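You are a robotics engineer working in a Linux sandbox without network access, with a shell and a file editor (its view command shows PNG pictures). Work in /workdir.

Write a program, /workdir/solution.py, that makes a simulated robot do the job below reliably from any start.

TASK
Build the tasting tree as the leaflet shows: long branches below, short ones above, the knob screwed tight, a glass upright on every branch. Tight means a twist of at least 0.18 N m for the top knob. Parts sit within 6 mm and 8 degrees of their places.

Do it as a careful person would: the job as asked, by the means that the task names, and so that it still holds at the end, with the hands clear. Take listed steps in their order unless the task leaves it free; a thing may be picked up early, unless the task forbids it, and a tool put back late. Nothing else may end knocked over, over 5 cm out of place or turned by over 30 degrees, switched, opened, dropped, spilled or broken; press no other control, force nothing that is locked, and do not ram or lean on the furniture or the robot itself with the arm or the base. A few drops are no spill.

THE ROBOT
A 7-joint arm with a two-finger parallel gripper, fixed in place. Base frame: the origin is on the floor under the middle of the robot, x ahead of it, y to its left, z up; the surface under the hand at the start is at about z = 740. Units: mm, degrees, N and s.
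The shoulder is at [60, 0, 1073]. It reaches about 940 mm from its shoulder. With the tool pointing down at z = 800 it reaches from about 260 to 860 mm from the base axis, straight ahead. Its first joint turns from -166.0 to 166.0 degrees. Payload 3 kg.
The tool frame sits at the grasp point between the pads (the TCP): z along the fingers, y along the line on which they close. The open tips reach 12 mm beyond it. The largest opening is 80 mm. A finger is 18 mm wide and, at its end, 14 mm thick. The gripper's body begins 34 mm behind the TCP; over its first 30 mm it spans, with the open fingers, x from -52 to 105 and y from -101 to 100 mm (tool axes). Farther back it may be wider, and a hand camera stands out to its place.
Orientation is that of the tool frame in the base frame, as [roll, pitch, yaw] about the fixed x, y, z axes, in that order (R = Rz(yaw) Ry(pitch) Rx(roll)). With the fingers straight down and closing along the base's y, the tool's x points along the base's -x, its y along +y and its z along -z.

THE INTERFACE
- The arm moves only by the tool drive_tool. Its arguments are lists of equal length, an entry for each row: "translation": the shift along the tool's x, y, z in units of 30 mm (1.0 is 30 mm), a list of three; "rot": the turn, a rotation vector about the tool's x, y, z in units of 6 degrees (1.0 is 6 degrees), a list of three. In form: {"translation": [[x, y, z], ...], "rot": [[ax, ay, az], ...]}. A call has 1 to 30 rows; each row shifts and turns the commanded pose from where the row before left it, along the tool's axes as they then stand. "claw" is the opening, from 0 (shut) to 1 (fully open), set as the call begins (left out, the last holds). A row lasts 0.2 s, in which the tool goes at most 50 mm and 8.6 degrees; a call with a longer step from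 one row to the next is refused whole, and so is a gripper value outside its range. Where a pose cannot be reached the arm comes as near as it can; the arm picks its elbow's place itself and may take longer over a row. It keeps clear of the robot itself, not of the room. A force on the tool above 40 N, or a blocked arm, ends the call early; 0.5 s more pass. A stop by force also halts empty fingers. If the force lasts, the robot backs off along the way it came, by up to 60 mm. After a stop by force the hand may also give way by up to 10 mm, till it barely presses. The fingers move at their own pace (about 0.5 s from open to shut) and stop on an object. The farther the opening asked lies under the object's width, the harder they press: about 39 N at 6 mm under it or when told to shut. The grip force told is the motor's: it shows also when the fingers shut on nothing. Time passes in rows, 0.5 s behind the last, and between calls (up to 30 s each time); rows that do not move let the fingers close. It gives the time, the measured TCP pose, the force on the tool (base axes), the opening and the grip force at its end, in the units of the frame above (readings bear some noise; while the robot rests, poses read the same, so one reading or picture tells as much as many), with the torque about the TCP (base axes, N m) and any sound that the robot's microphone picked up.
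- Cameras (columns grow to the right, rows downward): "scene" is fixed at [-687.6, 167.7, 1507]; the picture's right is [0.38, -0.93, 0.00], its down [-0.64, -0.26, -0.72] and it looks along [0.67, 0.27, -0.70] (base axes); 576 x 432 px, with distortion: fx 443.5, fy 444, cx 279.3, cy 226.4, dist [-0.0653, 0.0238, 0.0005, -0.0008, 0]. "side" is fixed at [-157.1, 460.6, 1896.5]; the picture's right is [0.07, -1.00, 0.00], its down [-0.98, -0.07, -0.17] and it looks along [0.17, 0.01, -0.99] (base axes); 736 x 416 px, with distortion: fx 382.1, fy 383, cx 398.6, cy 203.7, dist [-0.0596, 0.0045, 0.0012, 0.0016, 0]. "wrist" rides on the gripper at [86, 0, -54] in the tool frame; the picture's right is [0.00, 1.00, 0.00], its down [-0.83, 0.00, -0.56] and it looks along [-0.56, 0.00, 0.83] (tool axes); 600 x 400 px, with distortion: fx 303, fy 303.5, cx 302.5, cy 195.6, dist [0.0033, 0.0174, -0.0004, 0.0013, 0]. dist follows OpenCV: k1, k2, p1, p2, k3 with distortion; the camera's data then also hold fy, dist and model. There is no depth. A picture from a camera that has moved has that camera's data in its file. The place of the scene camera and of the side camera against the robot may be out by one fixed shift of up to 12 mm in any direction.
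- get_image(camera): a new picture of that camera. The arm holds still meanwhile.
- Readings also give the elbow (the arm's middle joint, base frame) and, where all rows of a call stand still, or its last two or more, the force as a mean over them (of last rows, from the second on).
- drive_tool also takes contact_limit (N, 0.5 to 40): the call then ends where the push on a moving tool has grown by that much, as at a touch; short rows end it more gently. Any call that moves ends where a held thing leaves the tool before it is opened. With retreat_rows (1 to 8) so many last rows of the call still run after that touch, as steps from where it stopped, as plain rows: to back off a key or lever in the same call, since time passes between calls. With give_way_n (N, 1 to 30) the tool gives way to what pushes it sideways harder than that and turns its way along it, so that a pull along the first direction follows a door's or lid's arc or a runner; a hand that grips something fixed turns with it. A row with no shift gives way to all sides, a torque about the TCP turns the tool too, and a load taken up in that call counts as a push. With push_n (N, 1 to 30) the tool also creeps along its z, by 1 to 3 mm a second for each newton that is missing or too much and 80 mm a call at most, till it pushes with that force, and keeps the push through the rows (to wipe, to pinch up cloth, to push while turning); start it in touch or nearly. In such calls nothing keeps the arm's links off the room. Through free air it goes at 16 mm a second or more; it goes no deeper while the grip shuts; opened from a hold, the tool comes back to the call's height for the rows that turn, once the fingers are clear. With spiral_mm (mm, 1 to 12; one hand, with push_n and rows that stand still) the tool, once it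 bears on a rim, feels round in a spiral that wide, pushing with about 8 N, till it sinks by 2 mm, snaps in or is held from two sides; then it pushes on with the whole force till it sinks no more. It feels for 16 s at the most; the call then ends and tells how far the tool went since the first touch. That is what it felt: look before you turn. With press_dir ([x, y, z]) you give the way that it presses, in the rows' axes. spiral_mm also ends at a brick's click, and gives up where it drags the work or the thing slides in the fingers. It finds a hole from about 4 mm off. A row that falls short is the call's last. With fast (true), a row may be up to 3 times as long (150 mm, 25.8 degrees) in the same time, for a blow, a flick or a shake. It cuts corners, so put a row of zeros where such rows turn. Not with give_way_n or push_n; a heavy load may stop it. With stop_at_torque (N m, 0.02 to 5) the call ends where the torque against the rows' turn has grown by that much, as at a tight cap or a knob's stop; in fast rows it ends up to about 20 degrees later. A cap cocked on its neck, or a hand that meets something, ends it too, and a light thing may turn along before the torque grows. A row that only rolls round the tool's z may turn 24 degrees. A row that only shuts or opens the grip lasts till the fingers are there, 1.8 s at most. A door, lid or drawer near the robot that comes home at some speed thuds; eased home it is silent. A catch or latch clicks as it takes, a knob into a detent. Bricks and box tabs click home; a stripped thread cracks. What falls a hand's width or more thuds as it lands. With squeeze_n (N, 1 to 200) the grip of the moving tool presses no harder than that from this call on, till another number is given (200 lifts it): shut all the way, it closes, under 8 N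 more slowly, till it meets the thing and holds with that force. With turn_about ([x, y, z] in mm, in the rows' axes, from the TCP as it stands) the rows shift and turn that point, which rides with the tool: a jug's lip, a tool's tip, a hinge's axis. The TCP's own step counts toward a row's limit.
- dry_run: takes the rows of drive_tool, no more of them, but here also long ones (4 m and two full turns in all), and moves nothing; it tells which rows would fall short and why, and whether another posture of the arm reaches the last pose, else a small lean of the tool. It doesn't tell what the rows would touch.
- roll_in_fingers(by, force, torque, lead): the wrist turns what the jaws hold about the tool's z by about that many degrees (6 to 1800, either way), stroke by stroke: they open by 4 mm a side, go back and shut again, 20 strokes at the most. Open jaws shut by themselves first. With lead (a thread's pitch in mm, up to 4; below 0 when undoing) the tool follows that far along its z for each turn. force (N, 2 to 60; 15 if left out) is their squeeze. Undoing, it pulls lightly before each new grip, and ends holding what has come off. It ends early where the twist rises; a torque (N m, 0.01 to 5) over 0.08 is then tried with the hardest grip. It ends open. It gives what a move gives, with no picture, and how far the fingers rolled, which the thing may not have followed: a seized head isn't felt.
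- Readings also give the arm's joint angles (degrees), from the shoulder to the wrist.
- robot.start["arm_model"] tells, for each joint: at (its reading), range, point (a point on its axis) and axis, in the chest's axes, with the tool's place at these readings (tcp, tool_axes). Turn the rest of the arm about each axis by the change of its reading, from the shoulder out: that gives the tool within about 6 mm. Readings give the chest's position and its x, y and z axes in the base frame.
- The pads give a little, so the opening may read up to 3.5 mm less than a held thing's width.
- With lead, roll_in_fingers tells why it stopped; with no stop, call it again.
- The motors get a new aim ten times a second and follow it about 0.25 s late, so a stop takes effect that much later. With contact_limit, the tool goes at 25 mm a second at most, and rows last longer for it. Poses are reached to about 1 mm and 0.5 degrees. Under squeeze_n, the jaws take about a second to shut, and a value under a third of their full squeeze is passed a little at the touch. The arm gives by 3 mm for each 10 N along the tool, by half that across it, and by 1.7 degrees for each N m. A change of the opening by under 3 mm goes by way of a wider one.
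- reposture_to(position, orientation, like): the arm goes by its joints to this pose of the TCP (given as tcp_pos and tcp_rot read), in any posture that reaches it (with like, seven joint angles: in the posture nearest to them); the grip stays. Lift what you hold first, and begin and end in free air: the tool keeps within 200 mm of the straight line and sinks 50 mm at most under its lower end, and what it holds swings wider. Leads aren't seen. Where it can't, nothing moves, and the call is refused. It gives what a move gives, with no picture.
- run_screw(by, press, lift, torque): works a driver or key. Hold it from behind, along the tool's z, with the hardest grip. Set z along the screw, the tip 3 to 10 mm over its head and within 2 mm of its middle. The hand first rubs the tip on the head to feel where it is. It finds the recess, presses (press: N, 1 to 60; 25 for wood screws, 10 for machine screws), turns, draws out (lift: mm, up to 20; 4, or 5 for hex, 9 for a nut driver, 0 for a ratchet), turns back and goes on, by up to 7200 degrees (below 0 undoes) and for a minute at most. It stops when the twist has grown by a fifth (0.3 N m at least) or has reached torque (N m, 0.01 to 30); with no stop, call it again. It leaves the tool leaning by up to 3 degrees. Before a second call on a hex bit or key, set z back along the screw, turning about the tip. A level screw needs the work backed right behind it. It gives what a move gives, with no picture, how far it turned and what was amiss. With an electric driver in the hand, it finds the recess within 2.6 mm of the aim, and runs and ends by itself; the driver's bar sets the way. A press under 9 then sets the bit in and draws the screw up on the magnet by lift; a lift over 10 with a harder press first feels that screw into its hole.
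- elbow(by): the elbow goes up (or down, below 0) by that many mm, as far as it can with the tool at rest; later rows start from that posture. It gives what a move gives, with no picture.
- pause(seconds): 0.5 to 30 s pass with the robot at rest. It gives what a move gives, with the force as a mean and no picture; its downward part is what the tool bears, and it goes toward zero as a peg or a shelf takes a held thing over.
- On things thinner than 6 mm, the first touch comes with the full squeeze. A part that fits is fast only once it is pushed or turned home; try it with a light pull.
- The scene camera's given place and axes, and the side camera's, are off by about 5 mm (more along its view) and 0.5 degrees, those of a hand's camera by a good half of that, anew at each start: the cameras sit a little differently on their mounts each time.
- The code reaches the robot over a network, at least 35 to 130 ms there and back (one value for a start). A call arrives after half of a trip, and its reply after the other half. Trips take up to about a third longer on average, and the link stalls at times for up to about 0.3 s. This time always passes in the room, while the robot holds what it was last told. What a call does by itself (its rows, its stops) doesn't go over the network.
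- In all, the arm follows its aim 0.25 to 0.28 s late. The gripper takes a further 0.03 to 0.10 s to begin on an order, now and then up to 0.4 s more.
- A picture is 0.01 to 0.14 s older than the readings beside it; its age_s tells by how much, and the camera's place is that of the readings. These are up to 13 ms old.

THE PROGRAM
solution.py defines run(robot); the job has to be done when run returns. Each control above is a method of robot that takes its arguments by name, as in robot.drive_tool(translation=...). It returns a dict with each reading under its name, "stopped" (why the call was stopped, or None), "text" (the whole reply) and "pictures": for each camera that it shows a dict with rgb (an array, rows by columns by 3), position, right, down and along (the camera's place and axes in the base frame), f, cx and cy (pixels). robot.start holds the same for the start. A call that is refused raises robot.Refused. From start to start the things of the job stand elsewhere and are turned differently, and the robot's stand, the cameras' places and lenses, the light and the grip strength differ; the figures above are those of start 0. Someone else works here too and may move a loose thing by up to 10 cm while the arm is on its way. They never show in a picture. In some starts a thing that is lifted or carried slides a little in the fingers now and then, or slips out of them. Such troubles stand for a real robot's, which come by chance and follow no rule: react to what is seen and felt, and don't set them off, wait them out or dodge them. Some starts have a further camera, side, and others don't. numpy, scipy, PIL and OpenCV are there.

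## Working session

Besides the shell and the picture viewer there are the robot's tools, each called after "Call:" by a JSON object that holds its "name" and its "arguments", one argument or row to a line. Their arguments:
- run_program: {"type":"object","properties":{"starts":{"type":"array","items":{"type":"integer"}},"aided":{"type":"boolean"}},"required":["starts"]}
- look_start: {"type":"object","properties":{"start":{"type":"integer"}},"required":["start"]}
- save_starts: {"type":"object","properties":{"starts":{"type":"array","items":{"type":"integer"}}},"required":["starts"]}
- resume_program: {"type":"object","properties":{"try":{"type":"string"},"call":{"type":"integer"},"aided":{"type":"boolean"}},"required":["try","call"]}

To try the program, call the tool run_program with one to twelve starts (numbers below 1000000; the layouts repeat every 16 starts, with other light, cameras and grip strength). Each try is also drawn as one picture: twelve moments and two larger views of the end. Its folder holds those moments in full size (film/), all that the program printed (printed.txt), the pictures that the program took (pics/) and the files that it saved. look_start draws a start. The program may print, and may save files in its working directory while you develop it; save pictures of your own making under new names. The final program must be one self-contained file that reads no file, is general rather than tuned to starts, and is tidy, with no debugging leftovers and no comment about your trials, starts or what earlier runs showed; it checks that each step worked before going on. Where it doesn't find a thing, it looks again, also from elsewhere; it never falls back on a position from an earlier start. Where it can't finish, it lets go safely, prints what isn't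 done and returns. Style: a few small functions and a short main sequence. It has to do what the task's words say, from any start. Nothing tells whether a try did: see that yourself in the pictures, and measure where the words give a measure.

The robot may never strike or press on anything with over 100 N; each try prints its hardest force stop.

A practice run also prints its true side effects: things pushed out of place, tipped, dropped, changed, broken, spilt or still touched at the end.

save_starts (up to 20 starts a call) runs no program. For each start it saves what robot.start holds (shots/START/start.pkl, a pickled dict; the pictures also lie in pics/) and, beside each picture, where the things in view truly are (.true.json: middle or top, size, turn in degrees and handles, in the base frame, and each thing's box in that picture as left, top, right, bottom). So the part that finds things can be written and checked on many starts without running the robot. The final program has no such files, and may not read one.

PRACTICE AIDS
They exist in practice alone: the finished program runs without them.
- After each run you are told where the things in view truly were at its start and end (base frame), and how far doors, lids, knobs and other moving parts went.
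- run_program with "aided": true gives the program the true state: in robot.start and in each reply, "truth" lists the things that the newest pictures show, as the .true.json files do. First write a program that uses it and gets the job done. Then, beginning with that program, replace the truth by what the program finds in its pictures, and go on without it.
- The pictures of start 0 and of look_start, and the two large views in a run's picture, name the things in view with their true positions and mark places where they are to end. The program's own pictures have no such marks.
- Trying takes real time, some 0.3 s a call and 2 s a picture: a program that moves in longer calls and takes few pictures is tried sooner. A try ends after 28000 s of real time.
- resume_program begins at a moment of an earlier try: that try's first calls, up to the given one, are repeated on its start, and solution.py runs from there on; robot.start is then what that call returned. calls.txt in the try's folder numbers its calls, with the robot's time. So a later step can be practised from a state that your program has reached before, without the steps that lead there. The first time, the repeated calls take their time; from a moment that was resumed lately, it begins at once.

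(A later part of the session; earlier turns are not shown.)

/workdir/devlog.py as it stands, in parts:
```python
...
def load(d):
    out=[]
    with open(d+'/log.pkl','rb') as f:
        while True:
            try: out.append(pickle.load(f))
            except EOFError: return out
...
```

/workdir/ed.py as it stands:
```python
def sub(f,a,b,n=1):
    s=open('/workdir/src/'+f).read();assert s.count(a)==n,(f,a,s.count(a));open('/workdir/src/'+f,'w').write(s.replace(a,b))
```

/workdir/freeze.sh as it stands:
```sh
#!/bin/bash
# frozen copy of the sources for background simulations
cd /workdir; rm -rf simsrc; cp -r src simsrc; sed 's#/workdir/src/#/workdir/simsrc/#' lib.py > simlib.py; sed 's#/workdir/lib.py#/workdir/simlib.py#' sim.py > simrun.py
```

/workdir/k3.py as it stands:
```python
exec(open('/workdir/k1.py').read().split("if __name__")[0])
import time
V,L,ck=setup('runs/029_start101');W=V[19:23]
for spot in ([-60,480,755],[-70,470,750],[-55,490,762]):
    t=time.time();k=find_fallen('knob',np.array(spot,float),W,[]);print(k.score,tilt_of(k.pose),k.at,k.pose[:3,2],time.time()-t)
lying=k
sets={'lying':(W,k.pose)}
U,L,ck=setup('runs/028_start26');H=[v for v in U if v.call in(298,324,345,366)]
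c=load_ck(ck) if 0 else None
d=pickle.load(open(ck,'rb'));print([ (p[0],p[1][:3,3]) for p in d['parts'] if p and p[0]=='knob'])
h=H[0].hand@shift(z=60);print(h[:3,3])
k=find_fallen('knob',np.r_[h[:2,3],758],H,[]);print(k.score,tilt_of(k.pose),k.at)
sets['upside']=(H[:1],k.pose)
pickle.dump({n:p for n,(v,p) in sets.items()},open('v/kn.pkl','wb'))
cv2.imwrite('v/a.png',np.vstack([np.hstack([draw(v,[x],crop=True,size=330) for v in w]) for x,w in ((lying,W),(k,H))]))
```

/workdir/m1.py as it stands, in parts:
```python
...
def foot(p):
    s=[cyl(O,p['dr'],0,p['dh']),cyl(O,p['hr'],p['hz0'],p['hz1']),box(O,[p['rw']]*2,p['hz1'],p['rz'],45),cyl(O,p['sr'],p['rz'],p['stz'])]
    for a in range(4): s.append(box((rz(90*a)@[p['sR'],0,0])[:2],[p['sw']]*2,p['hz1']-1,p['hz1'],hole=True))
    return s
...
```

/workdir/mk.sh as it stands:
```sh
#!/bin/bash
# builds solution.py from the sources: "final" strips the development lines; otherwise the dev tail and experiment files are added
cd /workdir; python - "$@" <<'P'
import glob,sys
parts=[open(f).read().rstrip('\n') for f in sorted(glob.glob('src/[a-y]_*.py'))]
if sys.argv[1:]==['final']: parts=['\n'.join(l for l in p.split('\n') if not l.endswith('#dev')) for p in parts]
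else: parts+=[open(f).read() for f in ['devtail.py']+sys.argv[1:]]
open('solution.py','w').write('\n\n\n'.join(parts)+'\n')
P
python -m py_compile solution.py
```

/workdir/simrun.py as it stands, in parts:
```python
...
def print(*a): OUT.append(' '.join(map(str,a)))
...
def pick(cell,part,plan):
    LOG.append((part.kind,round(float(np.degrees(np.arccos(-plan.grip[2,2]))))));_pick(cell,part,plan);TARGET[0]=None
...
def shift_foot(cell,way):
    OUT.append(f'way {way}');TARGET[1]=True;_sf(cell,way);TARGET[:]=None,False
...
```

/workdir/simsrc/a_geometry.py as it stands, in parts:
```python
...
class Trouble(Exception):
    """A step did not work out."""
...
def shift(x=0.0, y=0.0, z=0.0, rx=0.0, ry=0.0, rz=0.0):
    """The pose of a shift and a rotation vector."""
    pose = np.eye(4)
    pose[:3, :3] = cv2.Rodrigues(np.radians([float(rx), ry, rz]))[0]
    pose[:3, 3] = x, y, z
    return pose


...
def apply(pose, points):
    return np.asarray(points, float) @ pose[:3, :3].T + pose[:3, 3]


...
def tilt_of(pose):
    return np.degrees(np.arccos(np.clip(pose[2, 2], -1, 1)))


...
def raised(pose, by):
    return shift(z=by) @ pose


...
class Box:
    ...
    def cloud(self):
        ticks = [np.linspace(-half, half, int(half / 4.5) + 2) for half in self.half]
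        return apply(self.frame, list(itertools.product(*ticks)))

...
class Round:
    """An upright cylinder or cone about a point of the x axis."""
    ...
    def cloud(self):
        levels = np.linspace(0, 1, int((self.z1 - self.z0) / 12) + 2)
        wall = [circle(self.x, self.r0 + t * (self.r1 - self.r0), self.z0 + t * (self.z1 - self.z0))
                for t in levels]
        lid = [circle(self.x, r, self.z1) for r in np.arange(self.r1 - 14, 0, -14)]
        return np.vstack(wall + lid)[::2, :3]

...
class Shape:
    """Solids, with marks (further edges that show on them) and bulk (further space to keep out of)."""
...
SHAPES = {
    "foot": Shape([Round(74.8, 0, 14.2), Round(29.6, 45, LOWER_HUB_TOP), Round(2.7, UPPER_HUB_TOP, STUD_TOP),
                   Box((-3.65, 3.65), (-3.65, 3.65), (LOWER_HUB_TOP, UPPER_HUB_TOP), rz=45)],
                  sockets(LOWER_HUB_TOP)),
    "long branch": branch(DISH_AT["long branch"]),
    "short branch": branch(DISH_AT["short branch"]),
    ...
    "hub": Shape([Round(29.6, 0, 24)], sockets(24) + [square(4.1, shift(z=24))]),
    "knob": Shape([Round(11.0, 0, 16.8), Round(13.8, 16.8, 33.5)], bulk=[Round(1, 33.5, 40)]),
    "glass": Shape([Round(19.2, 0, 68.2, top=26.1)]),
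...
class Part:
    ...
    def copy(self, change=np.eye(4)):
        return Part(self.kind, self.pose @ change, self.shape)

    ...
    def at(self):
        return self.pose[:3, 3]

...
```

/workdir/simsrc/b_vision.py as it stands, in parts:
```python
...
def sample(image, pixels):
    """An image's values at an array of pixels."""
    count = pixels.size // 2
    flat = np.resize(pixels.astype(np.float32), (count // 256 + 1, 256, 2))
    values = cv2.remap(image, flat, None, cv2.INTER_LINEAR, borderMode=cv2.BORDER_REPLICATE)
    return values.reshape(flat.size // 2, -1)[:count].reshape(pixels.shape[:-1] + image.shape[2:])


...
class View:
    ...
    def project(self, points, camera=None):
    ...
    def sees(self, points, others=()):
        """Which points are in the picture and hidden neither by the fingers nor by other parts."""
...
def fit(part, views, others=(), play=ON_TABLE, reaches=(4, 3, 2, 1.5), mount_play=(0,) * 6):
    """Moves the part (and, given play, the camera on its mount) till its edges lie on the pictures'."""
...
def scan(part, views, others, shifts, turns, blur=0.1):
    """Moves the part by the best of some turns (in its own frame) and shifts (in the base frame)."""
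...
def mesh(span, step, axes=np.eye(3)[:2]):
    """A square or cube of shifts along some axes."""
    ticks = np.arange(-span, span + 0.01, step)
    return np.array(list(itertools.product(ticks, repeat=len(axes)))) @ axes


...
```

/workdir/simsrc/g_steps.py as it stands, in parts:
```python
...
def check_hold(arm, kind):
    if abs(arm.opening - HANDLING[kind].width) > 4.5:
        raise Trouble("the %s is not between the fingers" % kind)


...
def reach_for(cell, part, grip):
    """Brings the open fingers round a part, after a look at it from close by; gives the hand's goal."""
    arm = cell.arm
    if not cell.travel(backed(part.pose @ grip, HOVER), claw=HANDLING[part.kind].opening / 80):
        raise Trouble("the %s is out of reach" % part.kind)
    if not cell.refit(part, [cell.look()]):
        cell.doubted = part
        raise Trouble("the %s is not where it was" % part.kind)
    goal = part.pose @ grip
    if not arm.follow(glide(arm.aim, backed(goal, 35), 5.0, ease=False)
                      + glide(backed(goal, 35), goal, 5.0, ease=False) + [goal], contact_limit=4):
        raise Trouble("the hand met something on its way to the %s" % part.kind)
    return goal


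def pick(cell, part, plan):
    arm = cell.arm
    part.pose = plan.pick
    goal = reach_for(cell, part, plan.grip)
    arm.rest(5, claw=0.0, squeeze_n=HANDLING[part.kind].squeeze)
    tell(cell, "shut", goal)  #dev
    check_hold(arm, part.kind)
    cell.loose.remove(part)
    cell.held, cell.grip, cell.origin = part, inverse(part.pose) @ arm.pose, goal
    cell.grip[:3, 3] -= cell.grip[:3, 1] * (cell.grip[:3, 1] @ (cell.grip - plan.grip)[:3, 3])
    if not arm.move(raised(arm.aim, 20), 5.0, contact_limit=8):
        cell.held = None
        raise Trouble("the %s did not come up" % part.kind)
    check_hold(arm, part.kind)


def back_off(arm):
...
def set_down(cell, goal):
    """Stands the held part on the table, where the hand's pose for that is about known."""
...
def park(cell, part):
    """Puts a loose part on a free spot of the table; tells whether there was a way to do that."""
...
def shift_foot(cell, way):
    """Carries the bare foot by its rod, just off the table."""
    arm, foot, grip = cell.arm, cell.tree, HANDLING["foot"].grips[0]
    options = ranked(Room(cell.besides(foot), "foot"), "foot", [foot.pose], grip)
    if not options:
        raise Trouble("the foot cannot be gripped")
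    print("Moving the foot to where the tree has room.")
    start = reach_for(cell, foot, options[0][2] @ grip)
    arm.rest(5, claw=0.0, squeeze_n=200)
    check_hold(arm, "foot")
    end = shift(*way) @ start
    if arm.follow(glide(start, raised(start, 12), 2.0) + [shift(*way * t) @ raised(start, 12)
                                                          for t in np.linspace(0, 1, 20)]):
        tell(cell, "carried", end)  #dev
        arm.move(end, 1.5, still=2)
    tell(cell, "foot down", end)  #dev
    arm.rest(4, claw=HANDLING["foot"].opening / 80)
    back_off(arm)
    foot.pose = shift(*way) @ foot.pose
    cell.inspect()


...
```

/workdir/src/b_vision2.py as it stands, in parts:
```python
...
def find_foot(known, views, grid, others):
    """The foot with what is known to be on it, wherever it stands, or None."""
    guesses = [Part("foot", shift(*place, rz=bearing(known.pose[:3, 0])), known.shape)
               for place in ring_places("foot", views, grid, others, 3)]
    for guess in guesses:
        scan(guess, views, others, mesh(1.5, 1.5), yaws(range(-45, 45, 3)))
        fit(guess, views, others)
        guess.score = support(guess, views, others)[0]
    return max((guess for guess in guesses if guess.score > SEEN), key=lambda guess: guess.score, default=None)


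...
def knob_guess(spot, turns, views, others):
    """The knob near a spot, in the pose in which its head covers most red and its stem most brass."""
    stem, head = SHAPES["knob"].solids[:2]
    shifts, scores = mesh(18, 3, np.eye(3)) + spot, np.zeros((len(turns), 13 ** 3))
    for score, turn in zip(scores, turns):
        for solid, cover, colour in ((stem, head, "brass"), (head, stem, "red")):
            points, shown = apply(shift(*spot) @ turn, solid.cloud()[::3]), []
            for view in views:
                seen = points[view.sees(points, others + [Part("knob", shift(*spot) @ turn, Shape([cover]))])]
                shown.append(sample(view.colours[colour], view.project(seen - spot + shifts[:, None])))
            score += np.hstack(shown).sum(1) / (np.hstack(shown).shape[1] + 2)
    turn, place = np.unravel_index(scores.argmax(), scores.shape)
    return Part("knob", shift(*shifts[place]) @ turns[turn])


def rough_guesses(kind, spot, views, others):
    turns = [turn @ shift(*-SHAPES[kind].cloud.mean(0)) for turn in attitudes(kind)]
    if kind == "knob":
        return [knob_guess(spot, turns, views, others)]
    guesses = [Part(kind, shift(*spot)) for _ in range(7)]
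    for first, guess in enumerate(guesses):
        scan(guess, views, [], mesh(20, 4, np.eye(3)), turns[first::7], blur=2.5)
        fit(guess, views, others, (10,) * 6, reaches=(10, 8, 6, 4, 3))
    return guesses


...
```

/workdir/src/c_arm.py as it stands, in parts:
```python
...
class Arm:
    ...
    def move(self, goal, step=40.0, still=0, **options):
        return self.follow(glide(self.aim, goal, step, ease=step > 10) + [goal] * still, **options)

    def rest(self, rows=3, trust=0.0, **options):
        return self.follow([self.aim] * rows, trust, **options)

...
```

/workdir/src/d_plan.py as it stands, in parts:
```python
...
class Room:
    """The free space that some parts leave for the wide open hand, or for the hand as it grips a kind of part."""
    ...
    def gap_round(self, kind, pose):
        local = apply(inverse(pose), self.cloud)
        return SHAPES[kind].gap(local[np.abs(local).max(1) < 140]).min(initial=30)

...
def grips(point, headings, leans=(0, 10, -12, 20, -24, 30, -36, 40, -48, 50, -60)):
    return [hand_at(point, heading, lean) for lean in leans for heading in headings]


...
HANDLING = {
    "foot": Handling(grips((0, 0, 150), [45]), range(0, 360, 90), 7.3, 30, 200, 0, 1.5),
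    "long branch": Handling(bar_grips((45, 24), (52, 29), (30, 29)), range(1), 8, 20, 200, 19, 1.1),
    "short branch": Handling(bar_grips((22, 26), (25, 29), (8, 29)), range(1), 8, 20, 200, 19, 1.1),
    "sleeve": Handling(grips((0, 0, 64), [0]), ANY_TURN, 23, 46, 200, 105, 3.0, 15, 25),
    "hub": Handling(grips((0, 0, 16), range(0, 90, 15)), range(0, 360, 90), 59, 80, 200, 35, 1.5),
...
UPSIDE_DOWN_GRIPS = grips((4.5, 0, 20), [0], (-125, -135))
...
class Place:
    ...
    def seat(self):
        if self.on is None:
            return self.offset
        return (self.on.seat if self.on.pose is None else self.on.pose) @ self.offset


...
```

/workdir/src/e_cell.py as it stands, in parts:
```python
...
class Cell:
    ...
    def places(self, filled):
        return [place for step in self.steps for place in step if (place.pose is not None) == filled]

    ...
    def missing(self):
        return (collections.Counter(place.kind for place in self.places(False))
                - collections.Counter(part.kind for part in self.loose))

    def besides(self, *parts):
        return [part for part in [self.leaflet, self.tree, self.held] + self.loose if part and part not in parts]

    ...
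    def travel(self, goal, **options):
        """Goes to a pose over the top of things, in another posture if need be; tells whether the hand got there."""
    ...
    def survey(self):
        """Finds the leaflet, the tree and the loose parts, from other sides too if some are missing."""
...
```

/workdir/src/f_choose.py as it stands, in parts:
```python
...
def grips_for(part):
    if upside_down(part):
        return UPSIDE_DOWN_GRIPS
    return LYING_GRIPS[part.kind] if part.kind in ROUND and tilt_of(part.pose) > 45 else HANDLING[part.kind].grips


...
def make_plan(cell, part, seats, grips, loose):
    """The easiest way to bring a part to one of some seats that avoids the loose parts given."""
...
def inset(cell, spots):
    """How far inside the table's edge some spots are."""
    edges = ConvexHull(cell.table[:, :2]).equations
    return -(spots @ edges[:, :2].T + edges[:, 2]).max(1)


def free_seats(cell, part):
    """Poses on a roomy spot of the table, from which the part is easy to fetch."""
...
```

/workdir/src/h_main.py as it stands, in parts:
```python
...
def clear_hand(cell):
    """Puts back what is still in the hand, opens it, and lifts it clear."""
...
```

View /workdir/v/a.png

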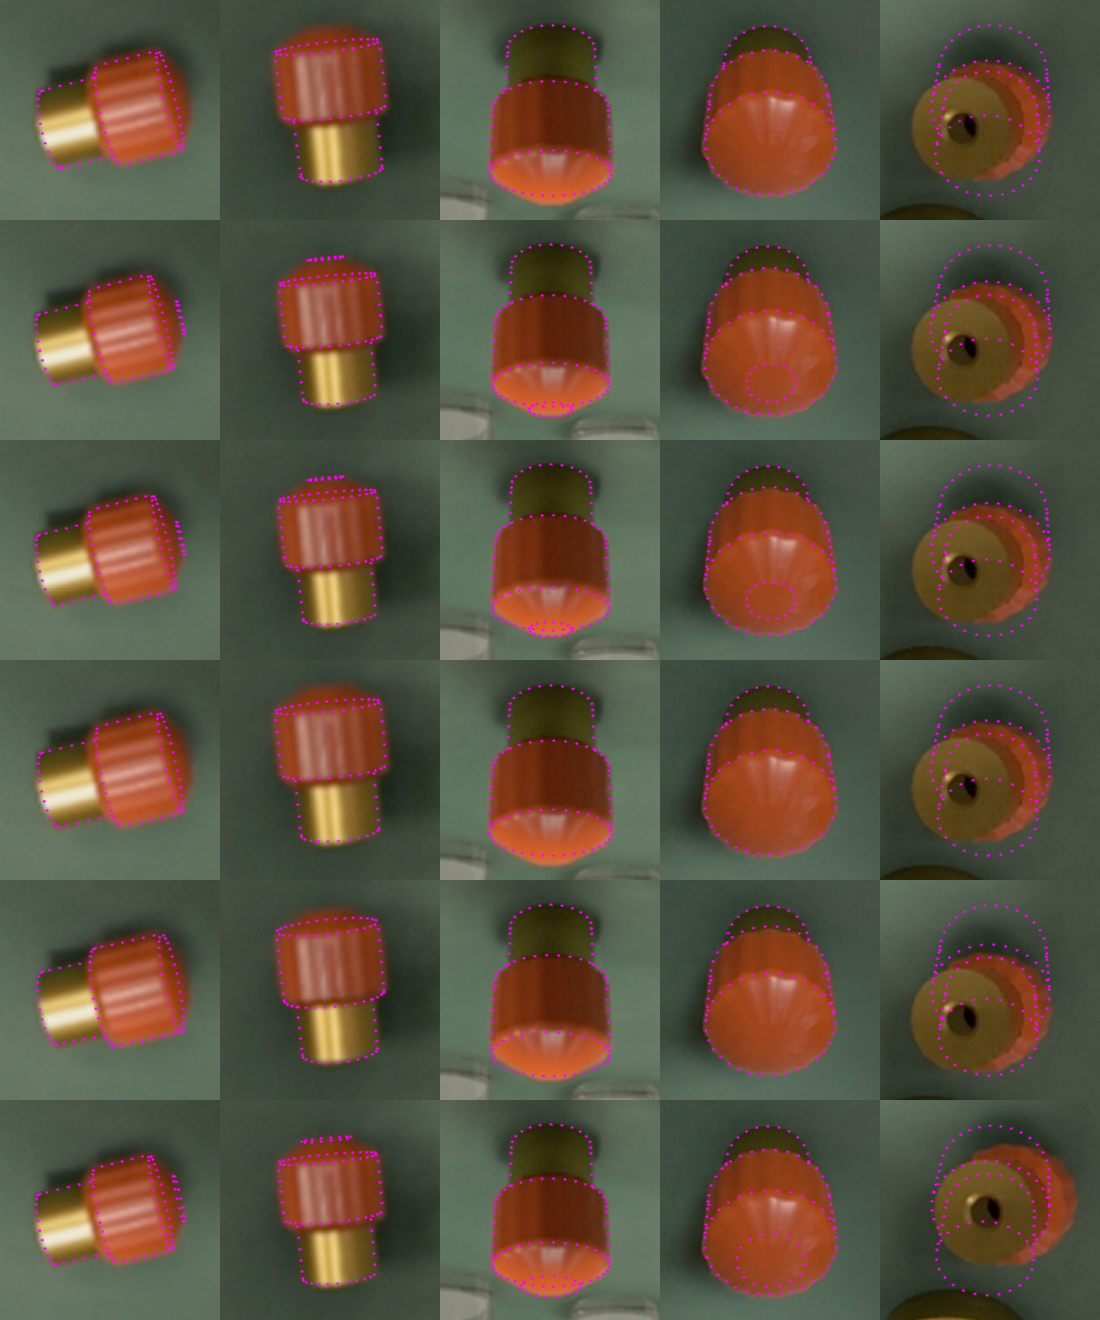

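```bash
cd /workdir; python - <<'E'
from ed import sub
sub('a_geometry.py','Round(11.0, 0, 16.8), Round(13.8, 16.8, 33.5)], bulk=[Round(1, 33.5, 40)]','Round(10.4, 0, 16.3), Round(13.75, 16.3, 34.5)], bulk=[Round(4, 34.5, 40)]')
sub('b_vision2.py','''        return [knob_guess(spot, turns, views, others)]
    guesses = [Part(kind, shift(*spot)) for _ in range(7)]
    for first, guess in enumerate(guesses):
        scan(guess, views, [], mesh(20, 4, np.eye(3)), turns[first::7], blur=2.5)
        fit(guess, views, others, (10,) * 6, reaches=(10, 8, 6, 4, 3))
    return guesses
''','''        return [knob_guess(spot, turns, views, others)]
    guesses = [Part(kind, shift(*spot)) for _ in range(7)]
    for first, guess in enumerate(guesses):
        scan(guess, views, [], mesh(20, 4, np.eye(3)), turns[first::7], blur=2.5)
    return guesses
''')
sub('b_vision2.py','''    for guess in guesses:
        if kind == "hub":
            scan(guess, views, others, mesh(0, 1)''','''    for guess in guesses:
        fit(guess, views, others, (10,) * 6, reaches=(10, 8, 6, 4, 3))
        if kind == "hub":
            scan(guess, views, others, mesh(0, 1)''')
sub('b_vision2.py','''    stem, head = SHAPES["knob"].solids[:2]
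    shifts, scores = mesh(18, 3, np.eye(3)) + spot, np.zeros((len(turns), 13 ** 3))
    for score, turn in zip(scores, turns):
        for solid, cover, colour in ((stem, head, "brass"), (head, stem, "red")):
            points, shown = apply(shift(*spot) @ turn, solid.cloud()[::3]), []
            for view in views:
                seen = points[view.sees(points, others + [Part("knob", shift(*spot) @ turn, Shape([cover]))])]
                shown.append(sample(view.colours[colour], view.project(seen - spot + shifts[:, None])))
            score += np.hstack(shown).sum(1) / (np.hstack(shown).shape[1] + 2)
    turn, place = np.unravel_index(scores.argmax(), scores.shape)
    return Part("knob", shift(*shifts[place]) @ turns[turn])
''','''    stem, head = SHAPES["knob"].solids
    shifts, poses = mesh(16, 4, np.eye(3)), [shift(*spot) @ turn for turn in turns]
    scores = np.zeros((len(poses), len(shifts)))
    for score, pose in zip(scores, poses):
        for solid, cover, colour in ((stem, head, "brass"), (head, stem, "red")):
            points, screens = apply(pose, solid.cloud()[::3]), others + [Part("knob", pose, Shape([cover]))]
            shown = np.hstack([sample(view.colours[colour], view.project(
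                points[view.sees(points, screens)] + shifts[:, None])) for view in views])
            score += shown.sum(1) / (shown.shape[1] + 2)
    turn, place = np.unravel_index(scores.argmax(), scores.shape)
    return Part("knob", shift(*shifts[place]) @ poses[turn])
''')
sub('g_steps.py','''        cell.doubted = part
        raise Trouble("the %s is not where it was" % part.kind)
''','''        raise Trouble("the %s is not where it was" % part.kind)
''')
sub('g_steps.py','''    part.pose = plan.pick
    goal''','''    cell.doubted, part.pose = part, plan.pick
    goal''')
sub('g_steps.py','''        raise Trouble("the %s did not come up" % part.kind)
    check_hold(arm, part.kind)
''','''        raise Trouble("the %s did not come up" % part.kind)
    cell.doubted = None
    check_hold(arm, part.kind)
''')
sub('g_steps.py','arm.move(end, 1.5, still=2)','arm.move(raised(end, -5), 1.5, contact_limit=12)')
E
python k3.py; python - <<'E'
import numpy as np,cv2
exec(open('/workdir/lib.py').read())
print(sample(np.zeros((4,4),np.float32),np.zeros((5,0,2))).shape)
E
```

```text
0.5309303200248796 90.37708549192793 [-46.11 488.55 755.79] [-0.86 -0.5  -0.01] 6.419304847717285
0.53976900371292 90.41802497921817 [-46.12 488.57 755.91] [-0.87 -0.5  -0.01] 7.180231809616089
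0.538352917204829 85.83375767993415 [-45.54 488.86 754.13] [-0.86 -0.5   0.07] 6.787989377975464
[('knob', array([-86.58, 578.74, 739.09]))]
[-87.9 577.8 764.4]
0.8058919010647793 146.08940800119862 [-71.83 578.94 780.29]
(5, 0)
```

```bash
cd /workdir; cat > x_scen.py <<'E'
_build=build
def which(robot):
    import glob
    for f in glob.glob('/workdir/shots/*/start.pkl'):
        s=pickle.load(open(f,'rb'))
        if s['pictures']['wrist']['f']==robot.start['pictures']['wrist']['f'] and s['pictures']['scene']['f']==robot.start['pictures']['scene']['f']: return int(f.split('/')[-2])
DONE=[]
def first(cell,kind): return [p for p in cell.loose if p.kind==kind and not p.fallen and not p.parked][0]
def put(cell,part,grips_,poses,drop=0):
    spot=free_seats(cell,part)[0][:3,3].copy();spot[2]=cell.tree.at[2]
    seats=[shift(*spot,rz=a)@poses for a in range(0,360,30)]
    plan=make_plan(cell,part,seats,grips_,[p for p in cell.loose if p is not part])
    if not plan and not part.parked and not part.fallen and park(cell,part): return put(cell,part,grips_,poses,drop)
    if not plan: print('no scenario plan');return
    pick(cell,part,plan);seat=seats[plan.index]@plan.turn
    if drop: cell.travel(raised(seat@cell.grip,drop));cell.arm.rest(4,claw=HANDLING[part.kind].opening/80);cell.held=None
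    else: set_down(cell,seat@cell.grip)
    part.pose=seat;part.fallen=True;cell.loose.append(part)
def scenario(cell,n):
    if n==17:
        room=Room(cell.besides(cell.tree));foot=cell.tree.pose
        ways=[w for w in sorted(mesh(75,15.),key=lambda w:-np.linalg.norm(w)) if np.linalg.norm(w)<80 and all(room.gap_round('foot',shift(*w*t)@foot)>6 for t in (.25,.5,.75,1)) and inset(cell,(foot[:3,3]+w)[None,:2])[0]>90]
        print('WAY',ways[0]);shift_foot(cell,ways[0])
    if n in (35,101):
        put(cell,first(cell,'knob'),grips((0,0,26),[0],(30,40,20)),shift(z=17,ry=75)@shift(z=-20))
    if n==35:
        cell.survey();k=[p for p in cell.loose if p.kind=='knob'][0];print('KNOB',tilt_of(k.pose))
        put(cell,k,UPSIDE_DOWN_GRIPS,shift(z=23,ry=150)@shift(z=-20))
    if n==101:
        put(cell,first(cell,'glass'),grips((0,0,55),[0],(30,40,20)),shift(z=28,ry=70)@shift(z=-40))
    if n==230:
        put(cell,first(cell,'sleeve'),grips((0,0,60),[0],(30,40,20)),shift(z=22,ry=70)@shift(z=-35))
        for kind in ('long branch','short branch','hub'):
            p=first(cell,kind);put(cell,p,grips_for(p),np.eye(4),200)
class Over(BaseException): pass
_adv=advance
def advance(cell):
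    if DONE[0]!=17 or len(cell.places(True))>=4: print([(p.kind,p.fallen,round(tilt_of(p.pose))) for p in cell.loose],cell.missing());raise Over
    _adv(cell)
def build(cell):
    if not DONE:
        clear_hand(cell);cell.survey();n=which(cell.robot);print('SCENARIO',n);DONE.append(n)
        scenario(cell,n)
    _build(cell)
_run=run
def run(robot):
    try: _run(robot)
    except Over: pass
E
./mk.sh x_scen.py; ./freeze.sh; nohup python simrun.py "range(16)" "[0]" > v/sim4.txt 2>&1 &
```

```text
(no output)
```

Call:
{"name": "run_program", "arguments": {
  "starts": [17,35,101,230]
}}

```text
start 17: the program ran to its end; ended at 419 s after 169 calls; force stops 0; side effects: none; picture: runs/031_start17/film.png
truly, at the start (base frame, mm): tree foot middle [101.0, 546.0, 827.0], turned -104.0 degrees; trunk sleeve middle [103.0, 354.0, 775.0], turned 120.0 degrees; upper hub middle [201.0, 362.0, 752.0], turned 15.0 degrees; long branch middle [-193.0, 391.0, 755.0], turned -96.0 degrees; tasting glass middle [364.0, 541.0, 774.0], turned 174.0 degrees; long branch middle [-361.0, 495.0, 755.0], turned 53.0 degrees; tasting glass middle [632.0, 608.0, 774.0], turned 86.0 degrees; long branch middle [-203.0, 516.0, 755.0], turned 168.0 degrees; tasting glass middle [292.0, 383.0, 774.0], turned 171.0 degrees; long branch middle [-209.0, 698.0, 755.0], turned -84.0 degrees; tasting glass middle [556.0, 368.0, 774.0], turned 99.0 degrees; short branch middle [-2.0, 380.0, 755.0], turned -169.0 degrees; tasting glass middle [440.0, 338.0, 774.0], turned -43.0 degrees; short branch middle [-54.0, 466.0, 755.0], turned 176.0 degrees; tasting glass middle [494.0, 511.0, 774.0], turned 86.0 degrees; short branch middle [-68.0, 554.0, 755.0], turned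 -171.0 degrees
truly, at the end (base frame, mm): tree foot middle [90.0, 485.0, 827.0], turned -103.0 degrees; trunk sleeve middle [103.0, 354.0, 775.0], turned 120.0 degrees; upper hub middle [201.0, 362.0, 752.0], turned 15.0 degrees; long branch middle [73.0, 414.0, 805.0], turned -103.0 degrees; tasting glass middle [364.0, 541.0, 774.0], turned 174.0 degrees; long branch middle [18.0, 502.0, 805.0], turned 167.0 degrees; tasting glass middle [632.0, 608.0, 774.0], turned 86.0 degrees; long branch middle [161.0, 468.0, 805.0], turned -13.0 degrees; tasting glass middle [292.0, 383.0, 774.0], turned 171.0 degrees; long branch middle [107.0, 557.0, 805.0], turned 77.0 degrees; tasting glass middle [556.0, 368.0, 774.0], turned 99.0 degrees; short branch middle [623.0, 476.0, 755.0], turned -49.0 degrees; tasting glass middle [440.0, 338.0, 774.0], turned -43.0 degrees; short branch middle [401.0, 436.0, 755.0], turned -97.0 degrees; tasting glass middle [494.0, 511.0, 774.0], turned 86.0 degrees; short branch middle [-68.0, 554.0, 755.0], turned -171.0 degrees
and 0.69/212
pushed t 293.8 F [ 1.3 -0.9  0.8] w 7.9 [-0.05  0.71 18.32  0.1   0.38  0.22] row 7: the force on the tool changed by 
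pushed t 298.2 F [ 1.5  0.2 -0.1] w 7.9 [ 0.45  0.81  1.12 -0.    0.58 -0.08] row 20: the force on the tool changed b 
  inhand long branch #26 [ 0.35 -1.06  1.5   0.04  0.75  0.94] 0.70/169
  refit long branch #27 [-0.7  -0.27  0.31  0.03  0.61  0.34] 0.70/218
CK p2 call 127 t 302.8 real 425
  refit long branch #28 [-5.27  2.38  0.    0.    0.   -1.72] 0.77/225
shut t 315.9 F [-0.12  0.16  0.06] w 7.7 [ 0.86  0.64 -0.23 -0.12  0.1  -0.1 ]  
  inhand long branch #29 [-0.01 -0.15 -0.13 -0.02  0.16  0.42] 0.66/177
  refit foot #30 [ 0.16  0.45  0.    0.    0.   -0.07] 0.74/749
  inhand long branch #31 [-0.21 -0.13 -0.28  0.15 -0.09 -0.1 ] 0.67/175
  tree under the hand 0.70/224
pushed t 341.0 F [0.2 0.7 0.5] w 7.7 [ 0.36 -0.47  1.04 -0.09  0.53 -0.11] row 23: the force on the tool changed b 
  inhand long branch #32 [-0.15  0.23  0.35 -0.49  0.04 -0.  ] 0.66/177
  refit long branch #33 [-0.33  0.1   1.02 -0.02  1.26  0.16] 0.70/225
CK p3 call 146 t 345.9 real 479
  unwind [-24.  14. 113. 121. -14.  65. -34.] 352.7 [ 79.  -6.   6. 122.   0.  64. -45.] 356.8
  refit long branch #34 [ 0.84 -1.07  0.    0.    0.    3.19] 0.84/260
shut t 368.6 F [ 0.53  0.1  -0.12] w 7.5 [0.85 0.94 0.17 0.01 0.3  0.07]  
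  inhand long branch #35 [ 0.16 -0.45  0.36 -0.28  0.5   0.5 ] 0.65/170
  refit foot #36 [ 0.55 -0.    0.    0.    0.   -0.11] 0.73/724
  inhand long branch #37 [ 0.35  0.21 -1.13  0.2  -0.4  -0.23] 0.66/172
  tree under the hand 0.69/396
pushed t 392.4 F [-0.4  0.7  0.1] w 7.5 [-0.32  0.11 17.65 -0.15  0.5   0.2 ] row 8: the force on the tool changed by 
pushed t 393.9 F [-0.1  0.6 -0.2] w 7.5 [ 0.08  0.21 16.75  0.05  0.5   0.2 ] row 5: the force on the tool changed by 
spiral t 413.4 F [0.37 0.27 2.25] w 7.5 [-0.62 -1.49 -1.25 -0.6  -1.   -1.77]  {'the tool went since the first touch': [-1.2, -1.7, -1.1]}
  inhand long branch #38 [-0.96 -0.6   1.64  0.3   1.45  0.42] 0.67/172
  refit long branch #39 [-0.93 -0.09 -0.3   0.03  1.59  0.3 ] 0.72/238
CK p4 call 169 t 418.5 real 575
[('knob', False, 0), ('sleeve', False, 0), ('hub', False, 0), ('short branch', False, 0), ('glass', False, 0), ('glass', False, 0), ('glass', False, 0), ('glass', False, 0), ('glass', False, 0), ('glass', False, 0), ('glass', False, 0), ('glass', False, 0), ('short branch', False, 0), ('short branch', np.False_, 0), ('short branch', np.False_, 0)] Counter()

start 35: the program ran to its end; ended at 715 s after 239 calls; force stops 0; side effects: none; picture: runs/031_start35/film.png
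truly, at the start (base frame, mm): tree foot middle [139.0, 613.0, 827.0], turned 161.0 degrees; trunk sleeve middle [217.0, 762.0, 775.0], turned 44.0 degrees; upper hub middle [-13.0, 512.0, 752.0], turned -7.0 degrees; long branch middle [-330.0, 419.0, 755.0], turned 174.0 degrees; tasting glass middle [282.0, 568.0, 774.0], turned 83.0 degrees; long branch middle [-259.0, 529.0, 755.0], turned 177.0 degrees; tasting glass middle [287.0, 482.0, 774.0], turned 1.0 degrees; long branch middle [-229.0, 600.0, 755.0], turned 176.0 degrees; tasting glass middle [382.0, 404.0, 774.0], turned 80.0 degrees; long branch middle [-199.0, 725.0, 755.0], turned -150.0 degrees; tasting glass middle [504.0, 492.0, 774.0], turned 169.0 degrees; short branch middle [-42.0, 420.0, 755.0], turned -6.0 degrees; tasting glass middle [359.0, 768.0, 774.0], turned 179.0 degrees; short branch middle [-86.0, 615.0, 755.0], turned 180.0 degrees; tasting glass middle [374.0, 551.0, 774.0], turned 13.0 degrees; short branch middle [154.0, 430.0, 755.0], turned 17.0 degrees
truly, at the end (base frame, mm): tree foot middle [139.0, 613.0, 827.0], turned 161.0 degrees; trunk sleeve middle [217.0, 762.0, 775.0], turned 44.0 degrees; upper hub middle [-13.0, 512.0, 752.0], turned -7.0 degrees; long branch middle [-330.0, 419.0, 755.0], turned 174.0 degrees; tasting glass middle [460.0, 599.0, 774.0], turned 53.0 degrees; long branch middle [-259.0, 529.0, 755.0], turned 177.0 degrees; tasting glass middle [287.0, 482.0, 774.0], turned 1.0 degrees; long branch middle [-229.0, 600.0, 755.0], turned 176.0 degrees; tasting glass middle [400.0, 440.0, 774.0], turned 80.0 degrees; long branch middle [-199.0, 725.0, 755.0], turned -150.0 degrees; tasting glass middle [504.0, 492.0, 774.0], turned 169.0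 degrees; short branch middle [-42.0, 420.0, 755.0], turned -6.0 degrees; tasting glass middle [359.0, 768.0, 774.0], turned 179.0 degrees; short branch middle [-86.0, 615.0, 755.0], turned 180.0 degrees; tasting glass middle [374.0, 551.0, 774.0], turned 13.0 degrees; short branch middle [-115.0, 499.0, 755.0], turned -10.0 degrees
branch #25 [-0.08  0.36  0.    0.    0.    0.15] 0.80/225
shut t 550.7 F [0.01 0.1  0.01] w 7.4 [ 0.02 -0.37 -0.24 -0.1   0.   -0.09]  
set down t 564.4 F [ 0.2 -0.2  0.8] w 7.4 [-0.29 -0.16 -0.3   0.2   0.   -0.01] row 8: the force on the tool changed by 
  refit short branch #26 [-0.28 -0.08  0.    0.    0.   -0.24] 0.81/231
  unwind [ 52.  -8.  46. 122.   6.  64. -50.] 574.8 [ 96.  -6.   4. 122.   0.  63. -45.] 576.8
Moving a glass to a free spot.
  refit glass #27 [0.56 0.89 0.   0.   0.   0.  ] 0.77/128
shut t 587.0 F [-0.1   0.24 -0.05] w 49.0 [-0.25 -0.41 -0.34  0.    0.   -0.1 ]  
set down t 599.9 F [0.3 0.1 0.3] w 49.0 [ 0.1  -0.37  0.1  -0.    0.2   0.4 ] row 8: the force on the tool changed by 
  refit glass #28 [-0.56 -0.14  0.    0.    0.    0.  ] 0.79/128
Moving a glass to a free spot.
  refit glass #29 [0.84 0.44 0.   0.   0.   0.  ] 0.74/128
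shut t 620.4 F [ 0.14 -0.05  0.14] w 50.5 [-0.34 -0.11 -1.24  0.1  -0.1  -0.2 ]  
set down t 632.6 F [-0.1  0.2 -0.4] w 50.5 [0.09 0.62 0.1  0.   0.   0.  ] row 8: the force on the tool changed by 
  refit glass #30 [0.38 0.18 0.   0.   0.   0.  ] 0.74/128
Moving a long branch to a free spot.
  refit long branch #31 [ 0.  0.  0. -0.  0.  0.] 0.56/266
shut t 651.3 F [-0.06  0.21  1.06] w 7.5 [-0.55  0.21  0.31 -0.07 -0.24  0.06]  
  inhand long branch #32 [ 7.44  0.7   3.98  0.08  7.44 -0.59] 0.41/73
set down t 671.5 F [-0.2  0.   1.9] w 7.5 [ 0.22  0.11  1.97  0.05  0.28 -0.1 ] row 7: the force on the tool changed by 
  refit long branch #33 [-8.89 -0.34  0.    0.    0.    0.1 ] 0.57/269
Moving a knob to a free spot.
  refit knob #34 [-0.84 -0.12 -0.52 -0.   -0.    0.  ] 0.54/70
shut t 692.7 F [0.01 0.12 2.13] w 26.6 [ 0.64 -0.66  0.49  0.16  0.02 -0.1 ]  
  inhand knob #35 [ 0.44  0.34  1.32 -0.05  3.74 -0.07] 0.47/56
set down t 710.7 F [-0.5  0.7  0.2] w 26.6 [ 0.36  0.86  1.25  0.31  0.03 -0.16] row 8: the force on the tool changed by 
  refit knob #36 [ 0.   -0.87 -0.5   0.   -0.   -0.  ] 0.46/83
CK p0 call 239 t 715.0 real 873
[('sleeve', False, 0), ('short branch', False, 0), ('long branch', False, 0), ('hub', False, 0), ('long branch', False, 0), ('glass', False, 0), ('glass', False, 0), ('short branch', False, 0), ('short branch', False, 0), ('glass', False, 0), ('glass', False, 0), ('glass', False, 0), ('glass', False, 0), ('long branch', False, 0), ('short branch', np.False_, 0), ('glass', np.False_, 0), ('glass', np.False_, 0), ('long branch', np.False_, 0), ('knob', np.True_, 90)] Counter()

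start 101: the program ran to its end; ended at 855 s after 309 calls; force stops 0; side effects: none; picture: runs/031_start101/film.png
truly, at the start (base frame, mm): tree foot middle [151.0, 635.0, 827.0], turned 88.0 degrees; trunk sleeve middle [173.0, 743.0, 775.0], turned 0.0 degrees; upper hub middle [409.0, 723.0, 752.0], turned 12.0 degrees; long branch middle [-201.0, 478.0, 755.0], turned -174.0 degrees; tasting glass middle [275.0, 540.0, 774.0], turned 1.0 degrees; long branch middle [-167.0, 563.0, 755.0], turned 170.0 degrees; tasting glass middle [280.0, 706.0, 774.0], turned -117.0 degrees; long branch middle [-192.0, 657.0, 755.0], turned -170.0 degrees; tasting glass middle [491.0, 498.0, 774.0], turned -6.0 degrees; long branch middle [51.0, 476.0, 755.0], turned -83.0 degrees; tasting glass middle [366.0, 531.0, 774.0], turned 69.0 degrees; short branch middle [-35.0, 624.0, 755.0], turned 45.0 degrees; tasting glass middle [378.0, 453.0, 774.0], turned -100.0 degrees; short branch middle [86.0, 774.0, 755.0], turned 10.0 degrees; tasting glass middle [463.0, 609.0, 774.0], turned -86.0 degrees; short branch middle [160.0, 469.0, 755.0], turned -136.0 degrees
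truly, at the end (base frame, mm): tree foot middle [110.0, 667.0, 827.0], turned 88.0 degrees; trunk sleeve middle [173.0, 743.0, 775.0], turned 0.0 degrees; upper hub middle [409.0, 723.0, 752.0], turned 12.0 degrees; long branch middle [-201.0, 478.0, 755.0], turned -174.0 degrees; tasting glass middle [221.0, 479.0, 774.0], turned 1.0 degrees; long branch middle [-167.0, 563.0, 755.0], turned 170.0 degrees; tasting glass middle [280.0, 706.0, 774.0], turned -117.0 degrees; long branch middle [-192.0, 657.0, 755.0], turned -170.0 degrees; tasting glass middle [501.0, 520.0, 774.0], turned 10.0 degrees; long branch middle [51.0, 476.0, 755.0], turned -83.0 degrees; tasting glass middle [320.0, 499.0, 774.0], turned 84.0 degrees; short branch middle [-155.0, 616.0, 755.0], turned -41.0 degrees; tasting glass middle [419.0, 481.0, 774.0], turned -104.0 degrees; short branch middle [-155.0, 520.0, 755.0], turned -7.0 degrees; tasting glass middle [463.0, 609.0, 774.0], turned -86.0 degrees; short branch middle [383.0, 615.0, 755.0], turned -57.0 degrees
 -0.11] row 8: the force on the tool changed by 
  refit short branch #34 [-0.43  1.22  0.    0.    0.   -0.33] 0.81/197
Moving a glass to a free spot.
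  refit glass #35 [-0.1  -0.71  0.    0.    0.    0.  ] 0.78/129
shut t 713.5 F [ 0.18 -0.21 -0.15] w 50.5 [ 0.87  0.24  1.68 -0.1   0.1  -0.1 ]  
set down t 725.5 F [ 0.1 -0.1  0.3] w 50.5 [ 0.3   0.44 -0.    0.1  -0.1  -0.2 ] row 8: the force on the tool changed by 
  refit glass #36 [0.5  0.07 0.   0.   0.   0.  ] 0.77/128
Moving a glass to a free spot.
  refit glass #37 [-0.82 -0.45  0.    0.    0.    0.  ] 0.76/129
shut t 743.3 F [ 0.   -0.07  0.  ] w 48.7 [-0.18 -0.1   0.28 -0.    0.   -0.1 ]  
set down t 754.6 F [ 1.3  0.2 -0.6] w 48.7 [ 0.   -0.31 -0.2   0.    0.   -0.  ] row 8: the force on the tool changed by 
  refit glass #38 [0.   0.19 0.   0.   0.   0.  ] 0.75/128
Moving a glass to a free spot.
  refit glass #39 [-0.34 -1.39  0.    0.    0.    0.  ] 0.78/129
shut t 772.6 F [ 0.11  0.07 -0.1 ] w 51.2 [-0.46 -0.33  0.28 -0.2  -0.2  -0.1 ]  
set down t 784.5 F [ 0.1 -0.3 -0.2] w 51.2 [-0.7   0.13  0.    0.    0.   -0.  ] row 7: the force on the tool changed by 
  refit glass #40 [0.33 0.89 0.   0.   0.   0.  ] 0.78/128
Moving a glass to a free spot.
  refit glass #41 [-0.14  0.01  0.    0.    0.    0.  ] 0.77/128
shut t 801.8 F [ 0.07 -0.09  0.07] w 51.0 [ 0.24 -0.46  0.18  0.    0.1   0.  ]  
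set down t 813.9 F [0.5 0.  0.1] w 51.0 [ 0.47  0.19  0.1  -0.   -0.    0.  ] row 8: the force on the tool changed by 
  refit glass #42 [-0.18 -0.3   0.    0.    0.    0.  ] 0.73/128
Moving a glass to a free spot.
  refit glass #43 [ 0.1   0.01 -0.99 -0.    0.    0.  ] 0.72/127
shut t 829.9 F [-0.06 -0.06  0.39] w 48.5 [-0.62  0.31  0.02  0.04 -0.05  0.01]  
  inhand glass #44 [ 0.59 -0.33  1.37 -0.02 -2.43  0.05] 0.69/72
set down t 850.9 F [0.1 0.5 0.1] w 48.1 [-0.57  0.45  0.36 -0.08  0.03 -0.05] row 7: the force on the tool changed by 
  refit glass #45 [-1.88 -0.64  0.    0.    0.    0.  ] 0.69/128
CK p0 call 309 t 855.2 real 1003
[('sleeve', False, 0), ('long branch', False, 0), ('short branch', False, 0), ('short branch', False, 0), ('long branch', False, 0), ('long branch', False, 0), ('long branch', False, 0), ('glass', False, 0), ('hub', False, 0), ('glass', False, 0), ('glass', False, 0), ('glass', False, 0), ('short branch', False, 0), ('knob', True, 90), ('short branch', np.False_, 0), ('glass', np.False_, 0), ('glass', np.False_, 0), ('glass', np.False_, 0), ('glass', np.False_, 0)] Counter()

start 230: the program ran to its end; ended at 466 s after 216 calls; force stops 0; side effects: none; picture: runs/031_start230/film.png
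truly, at the start (base frame, mm): tree foot middle [100.0, 503.0, 827.0], turned 0.0 degrees; trunk sleeve middle [112.0, 363.0, 775.0], turned -108.0 degrees; upper hub middle [362.0, 301.0, 752.0], turned -134.0 degrees; long branch middle [-239.0, 340.0, 755.0], turned -163.0 degrees; tasting glass middle [443.0, 667.0, 774.0], turned -119.0 degrees; long branch middle [-197.0, 429.0, 755.0], turned 172.0 degrees; tasting glass middle [194.0, 639.0, 774.0], turned -18.0 degrees; long branch middle [-277.0, 512.0, 755.0], turned -174.0 degrees; tasting glass middle [247.0, 490.0, 774.0], turned -146.0 degrees; long branch middle [-248.0, 602.0, 755.0], turned -180.0 degrees; tasting glass middle [498.0, 506.0, 774.0], turned -50.0 degrees; short branch middle [-41.0, 335.0, 755.0], turned -103.0 degrees; tasting glass middle [578.0, 355.0, 774.0], turned 17.0 degrees; short branch middle [-140.0, 536.0, 755.0], turned 77.0 degrees; tasting glass middle [375.0, 522.0, 774.0], turned 1.0 degrees; short branch middle [-228.0, 717.0, 755.0], turned -176.0 degrees
truly, at the end (base frame, mm): tree foot middle [100.0, 503.0, 827.0], turned 0.0 degrees; trunk sleeve middle [449.0, 390.0, 751.0], turned -34.0 degrees; upper hub middle [339.0, 619.0, 752.0], turned 150.0 degrees; long branch middle [-239.0, 340.0, 755.0], turned -163.0 degrees; tasting glass middle [443.0, 667.0, 774.0], turned -119.0 degrees; long branch middle [-197.0, 429.0, 755.0], turned 172.0 degrees; tasting glass middle [194.0, 639.0, 774.0], turned -18.0 degrees; long branch middle [-277.0, 512.0, 755.0], turned -174.0 degrees; tasting glass middle [619.0, 480.0, 774.0], turned -175.0 degrees; long branch middle [-248.0, 602.0, 755.0], turned -180.0 degrees; tasting glass middle [521.0, 561.0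, 774.0], turned -50.0 degrees; short branch middle [708.0, 597.0, 755.0], turned -173.0 degrees; tasting glass middle [581.0, 340.0, 774.0], turned 18.0 degrees; short branch middle [-140.0, 536.0, 755.0], turned 77.0 degrees; tasting glass middle [398.0, 520.0, 774.0], turned 0.0 degrees; short branch middle [-228.0, 717.0, 755.0], turned -176.0 degrees
t 307.2 F [ 0.  -0.2  0.9] w 50.7 [ 0.31 -0.46 -0.1  -0.   -0.1  -0.  ] row 8: the force on the tool changed by 
  refit glass #17 [-0.53 -0.79  0.    0.    0.    0.  ] 0.78/128
Moving a glass to a free spot.
  refit glass #18 [-0.55 -1.11  0.    0.    0.    0.  ] 0.78/128
shut t 325.9 F [ 0.05  0.04 -0.1 ] w 49.1 [-2.   -0.07  1.    0.1  -0.1  -0.1 ]  
set down t 337.2 F [-1.2 -0.4  0.7] w 49.1 [ 0.7  -0.54 -0.1  -0.1  -0.   -0.  ] row 7: the force on the tool changed by 
  refit glass #19 [-0.34 -1.3   0.    0.    0.    0.  ] 0.78/128
Moving a glass to a free spot.
  refit glass #20 [-0.52 -2.04  0.    0.    0.    0.  ] 0.80/128
shut t 356.2 F [-0.01  0.03  0.12] w 49.2 [ 0.69 -0.12  0.    0.1  -0.   -0.2 ]  
set down t 367.4 F [0.2 0.1 1.1] w 49.2 [ 0.92  1.19  0.2   0.   -0.   -0.  ] row 7: the force on the tool changed by 
  refit glass #21 [ 0.31 -0.69  0.    0.    0.    0.  ] 0.81/128
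Moving a glass to a free spot.
  refit glass #22 [-0.49 -0.78  0.    0.    0.    0.  ] 0.77/128
shut t 385.6 F [ 0.09 -0.13  0.05] w 51.1 [ 0.79 -1.45 -0.3   0.1  -0.   -0.1 ]  
set down t 397.1 F [-0.1 -0.7  0.7] w 51.1 [ 0.78 -0.65 -0.1   0.   -0.   -0.  ] row 8: the force on the tool changed by 
  refit glass #23 [-0.96 -0.57  0.    0.    0.    0.  ] 0.78/128
Moving a glass to a free spot.
  refit glass #24 [-0.02  0.14  0.    0.    0.    0.  ] 0.78/128
shut t 415.7 F [0.27 0.1  0.  ] w 51.0 [-0.87  0.17  0.3   0.1  -0.   -0.1 ]  
set down t 428.2 F [0.3 0.6 0.3] w 51.0 [ 0.5   1.02 -0.1   0.   -0.   -0.  ] row 9: the force on the tool changed by 
  refit glass #25 [ 0.87 -1.08  0.    0.    0.    0.  ] 0.78/128
Moving a glass to a free spot.
  refit glass #26 [-0.16 -0.12  0.    0.    0.    0.  ] 0.81/128
shut t 446.8 F [ 0.19 -0.04  0.19] w 49.6 [-0.15 -0.66 -0.2   0.1   0.    0.3 ]  
set down t 458.1 F [-0.2 -0.4  0. ] w 49.3 [-1.85  0.48 -0.    0.1   0.    0.  ] row 7: the force on the tool changed by 
  refit glass #27 [0.48 1.43 0.   0.   0.   0.  ] 0.81/128
CK p0 call 216 t 462.4 real 606
[('knob', False, 0), ('long branch', False, 0), ('long branch', False, 0), ('long branch', False, 0), ('long branch', False, 0), ('short branch', False, 0), ('hub', False, 0), ('glass', False, 0), ('glass', False, 0), ('short branch', False, 0), ('glass', False, 0), ('short branch', False, 0), ('short branch', False, 0), ('sleeve', True, 90), ('glass', np.False_, 0), ('glass', np.False_, 0), ('glass', np.False_, 0), ('glass', np.False_, 0), ('glass', np.False_, 0)] Counter()
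```

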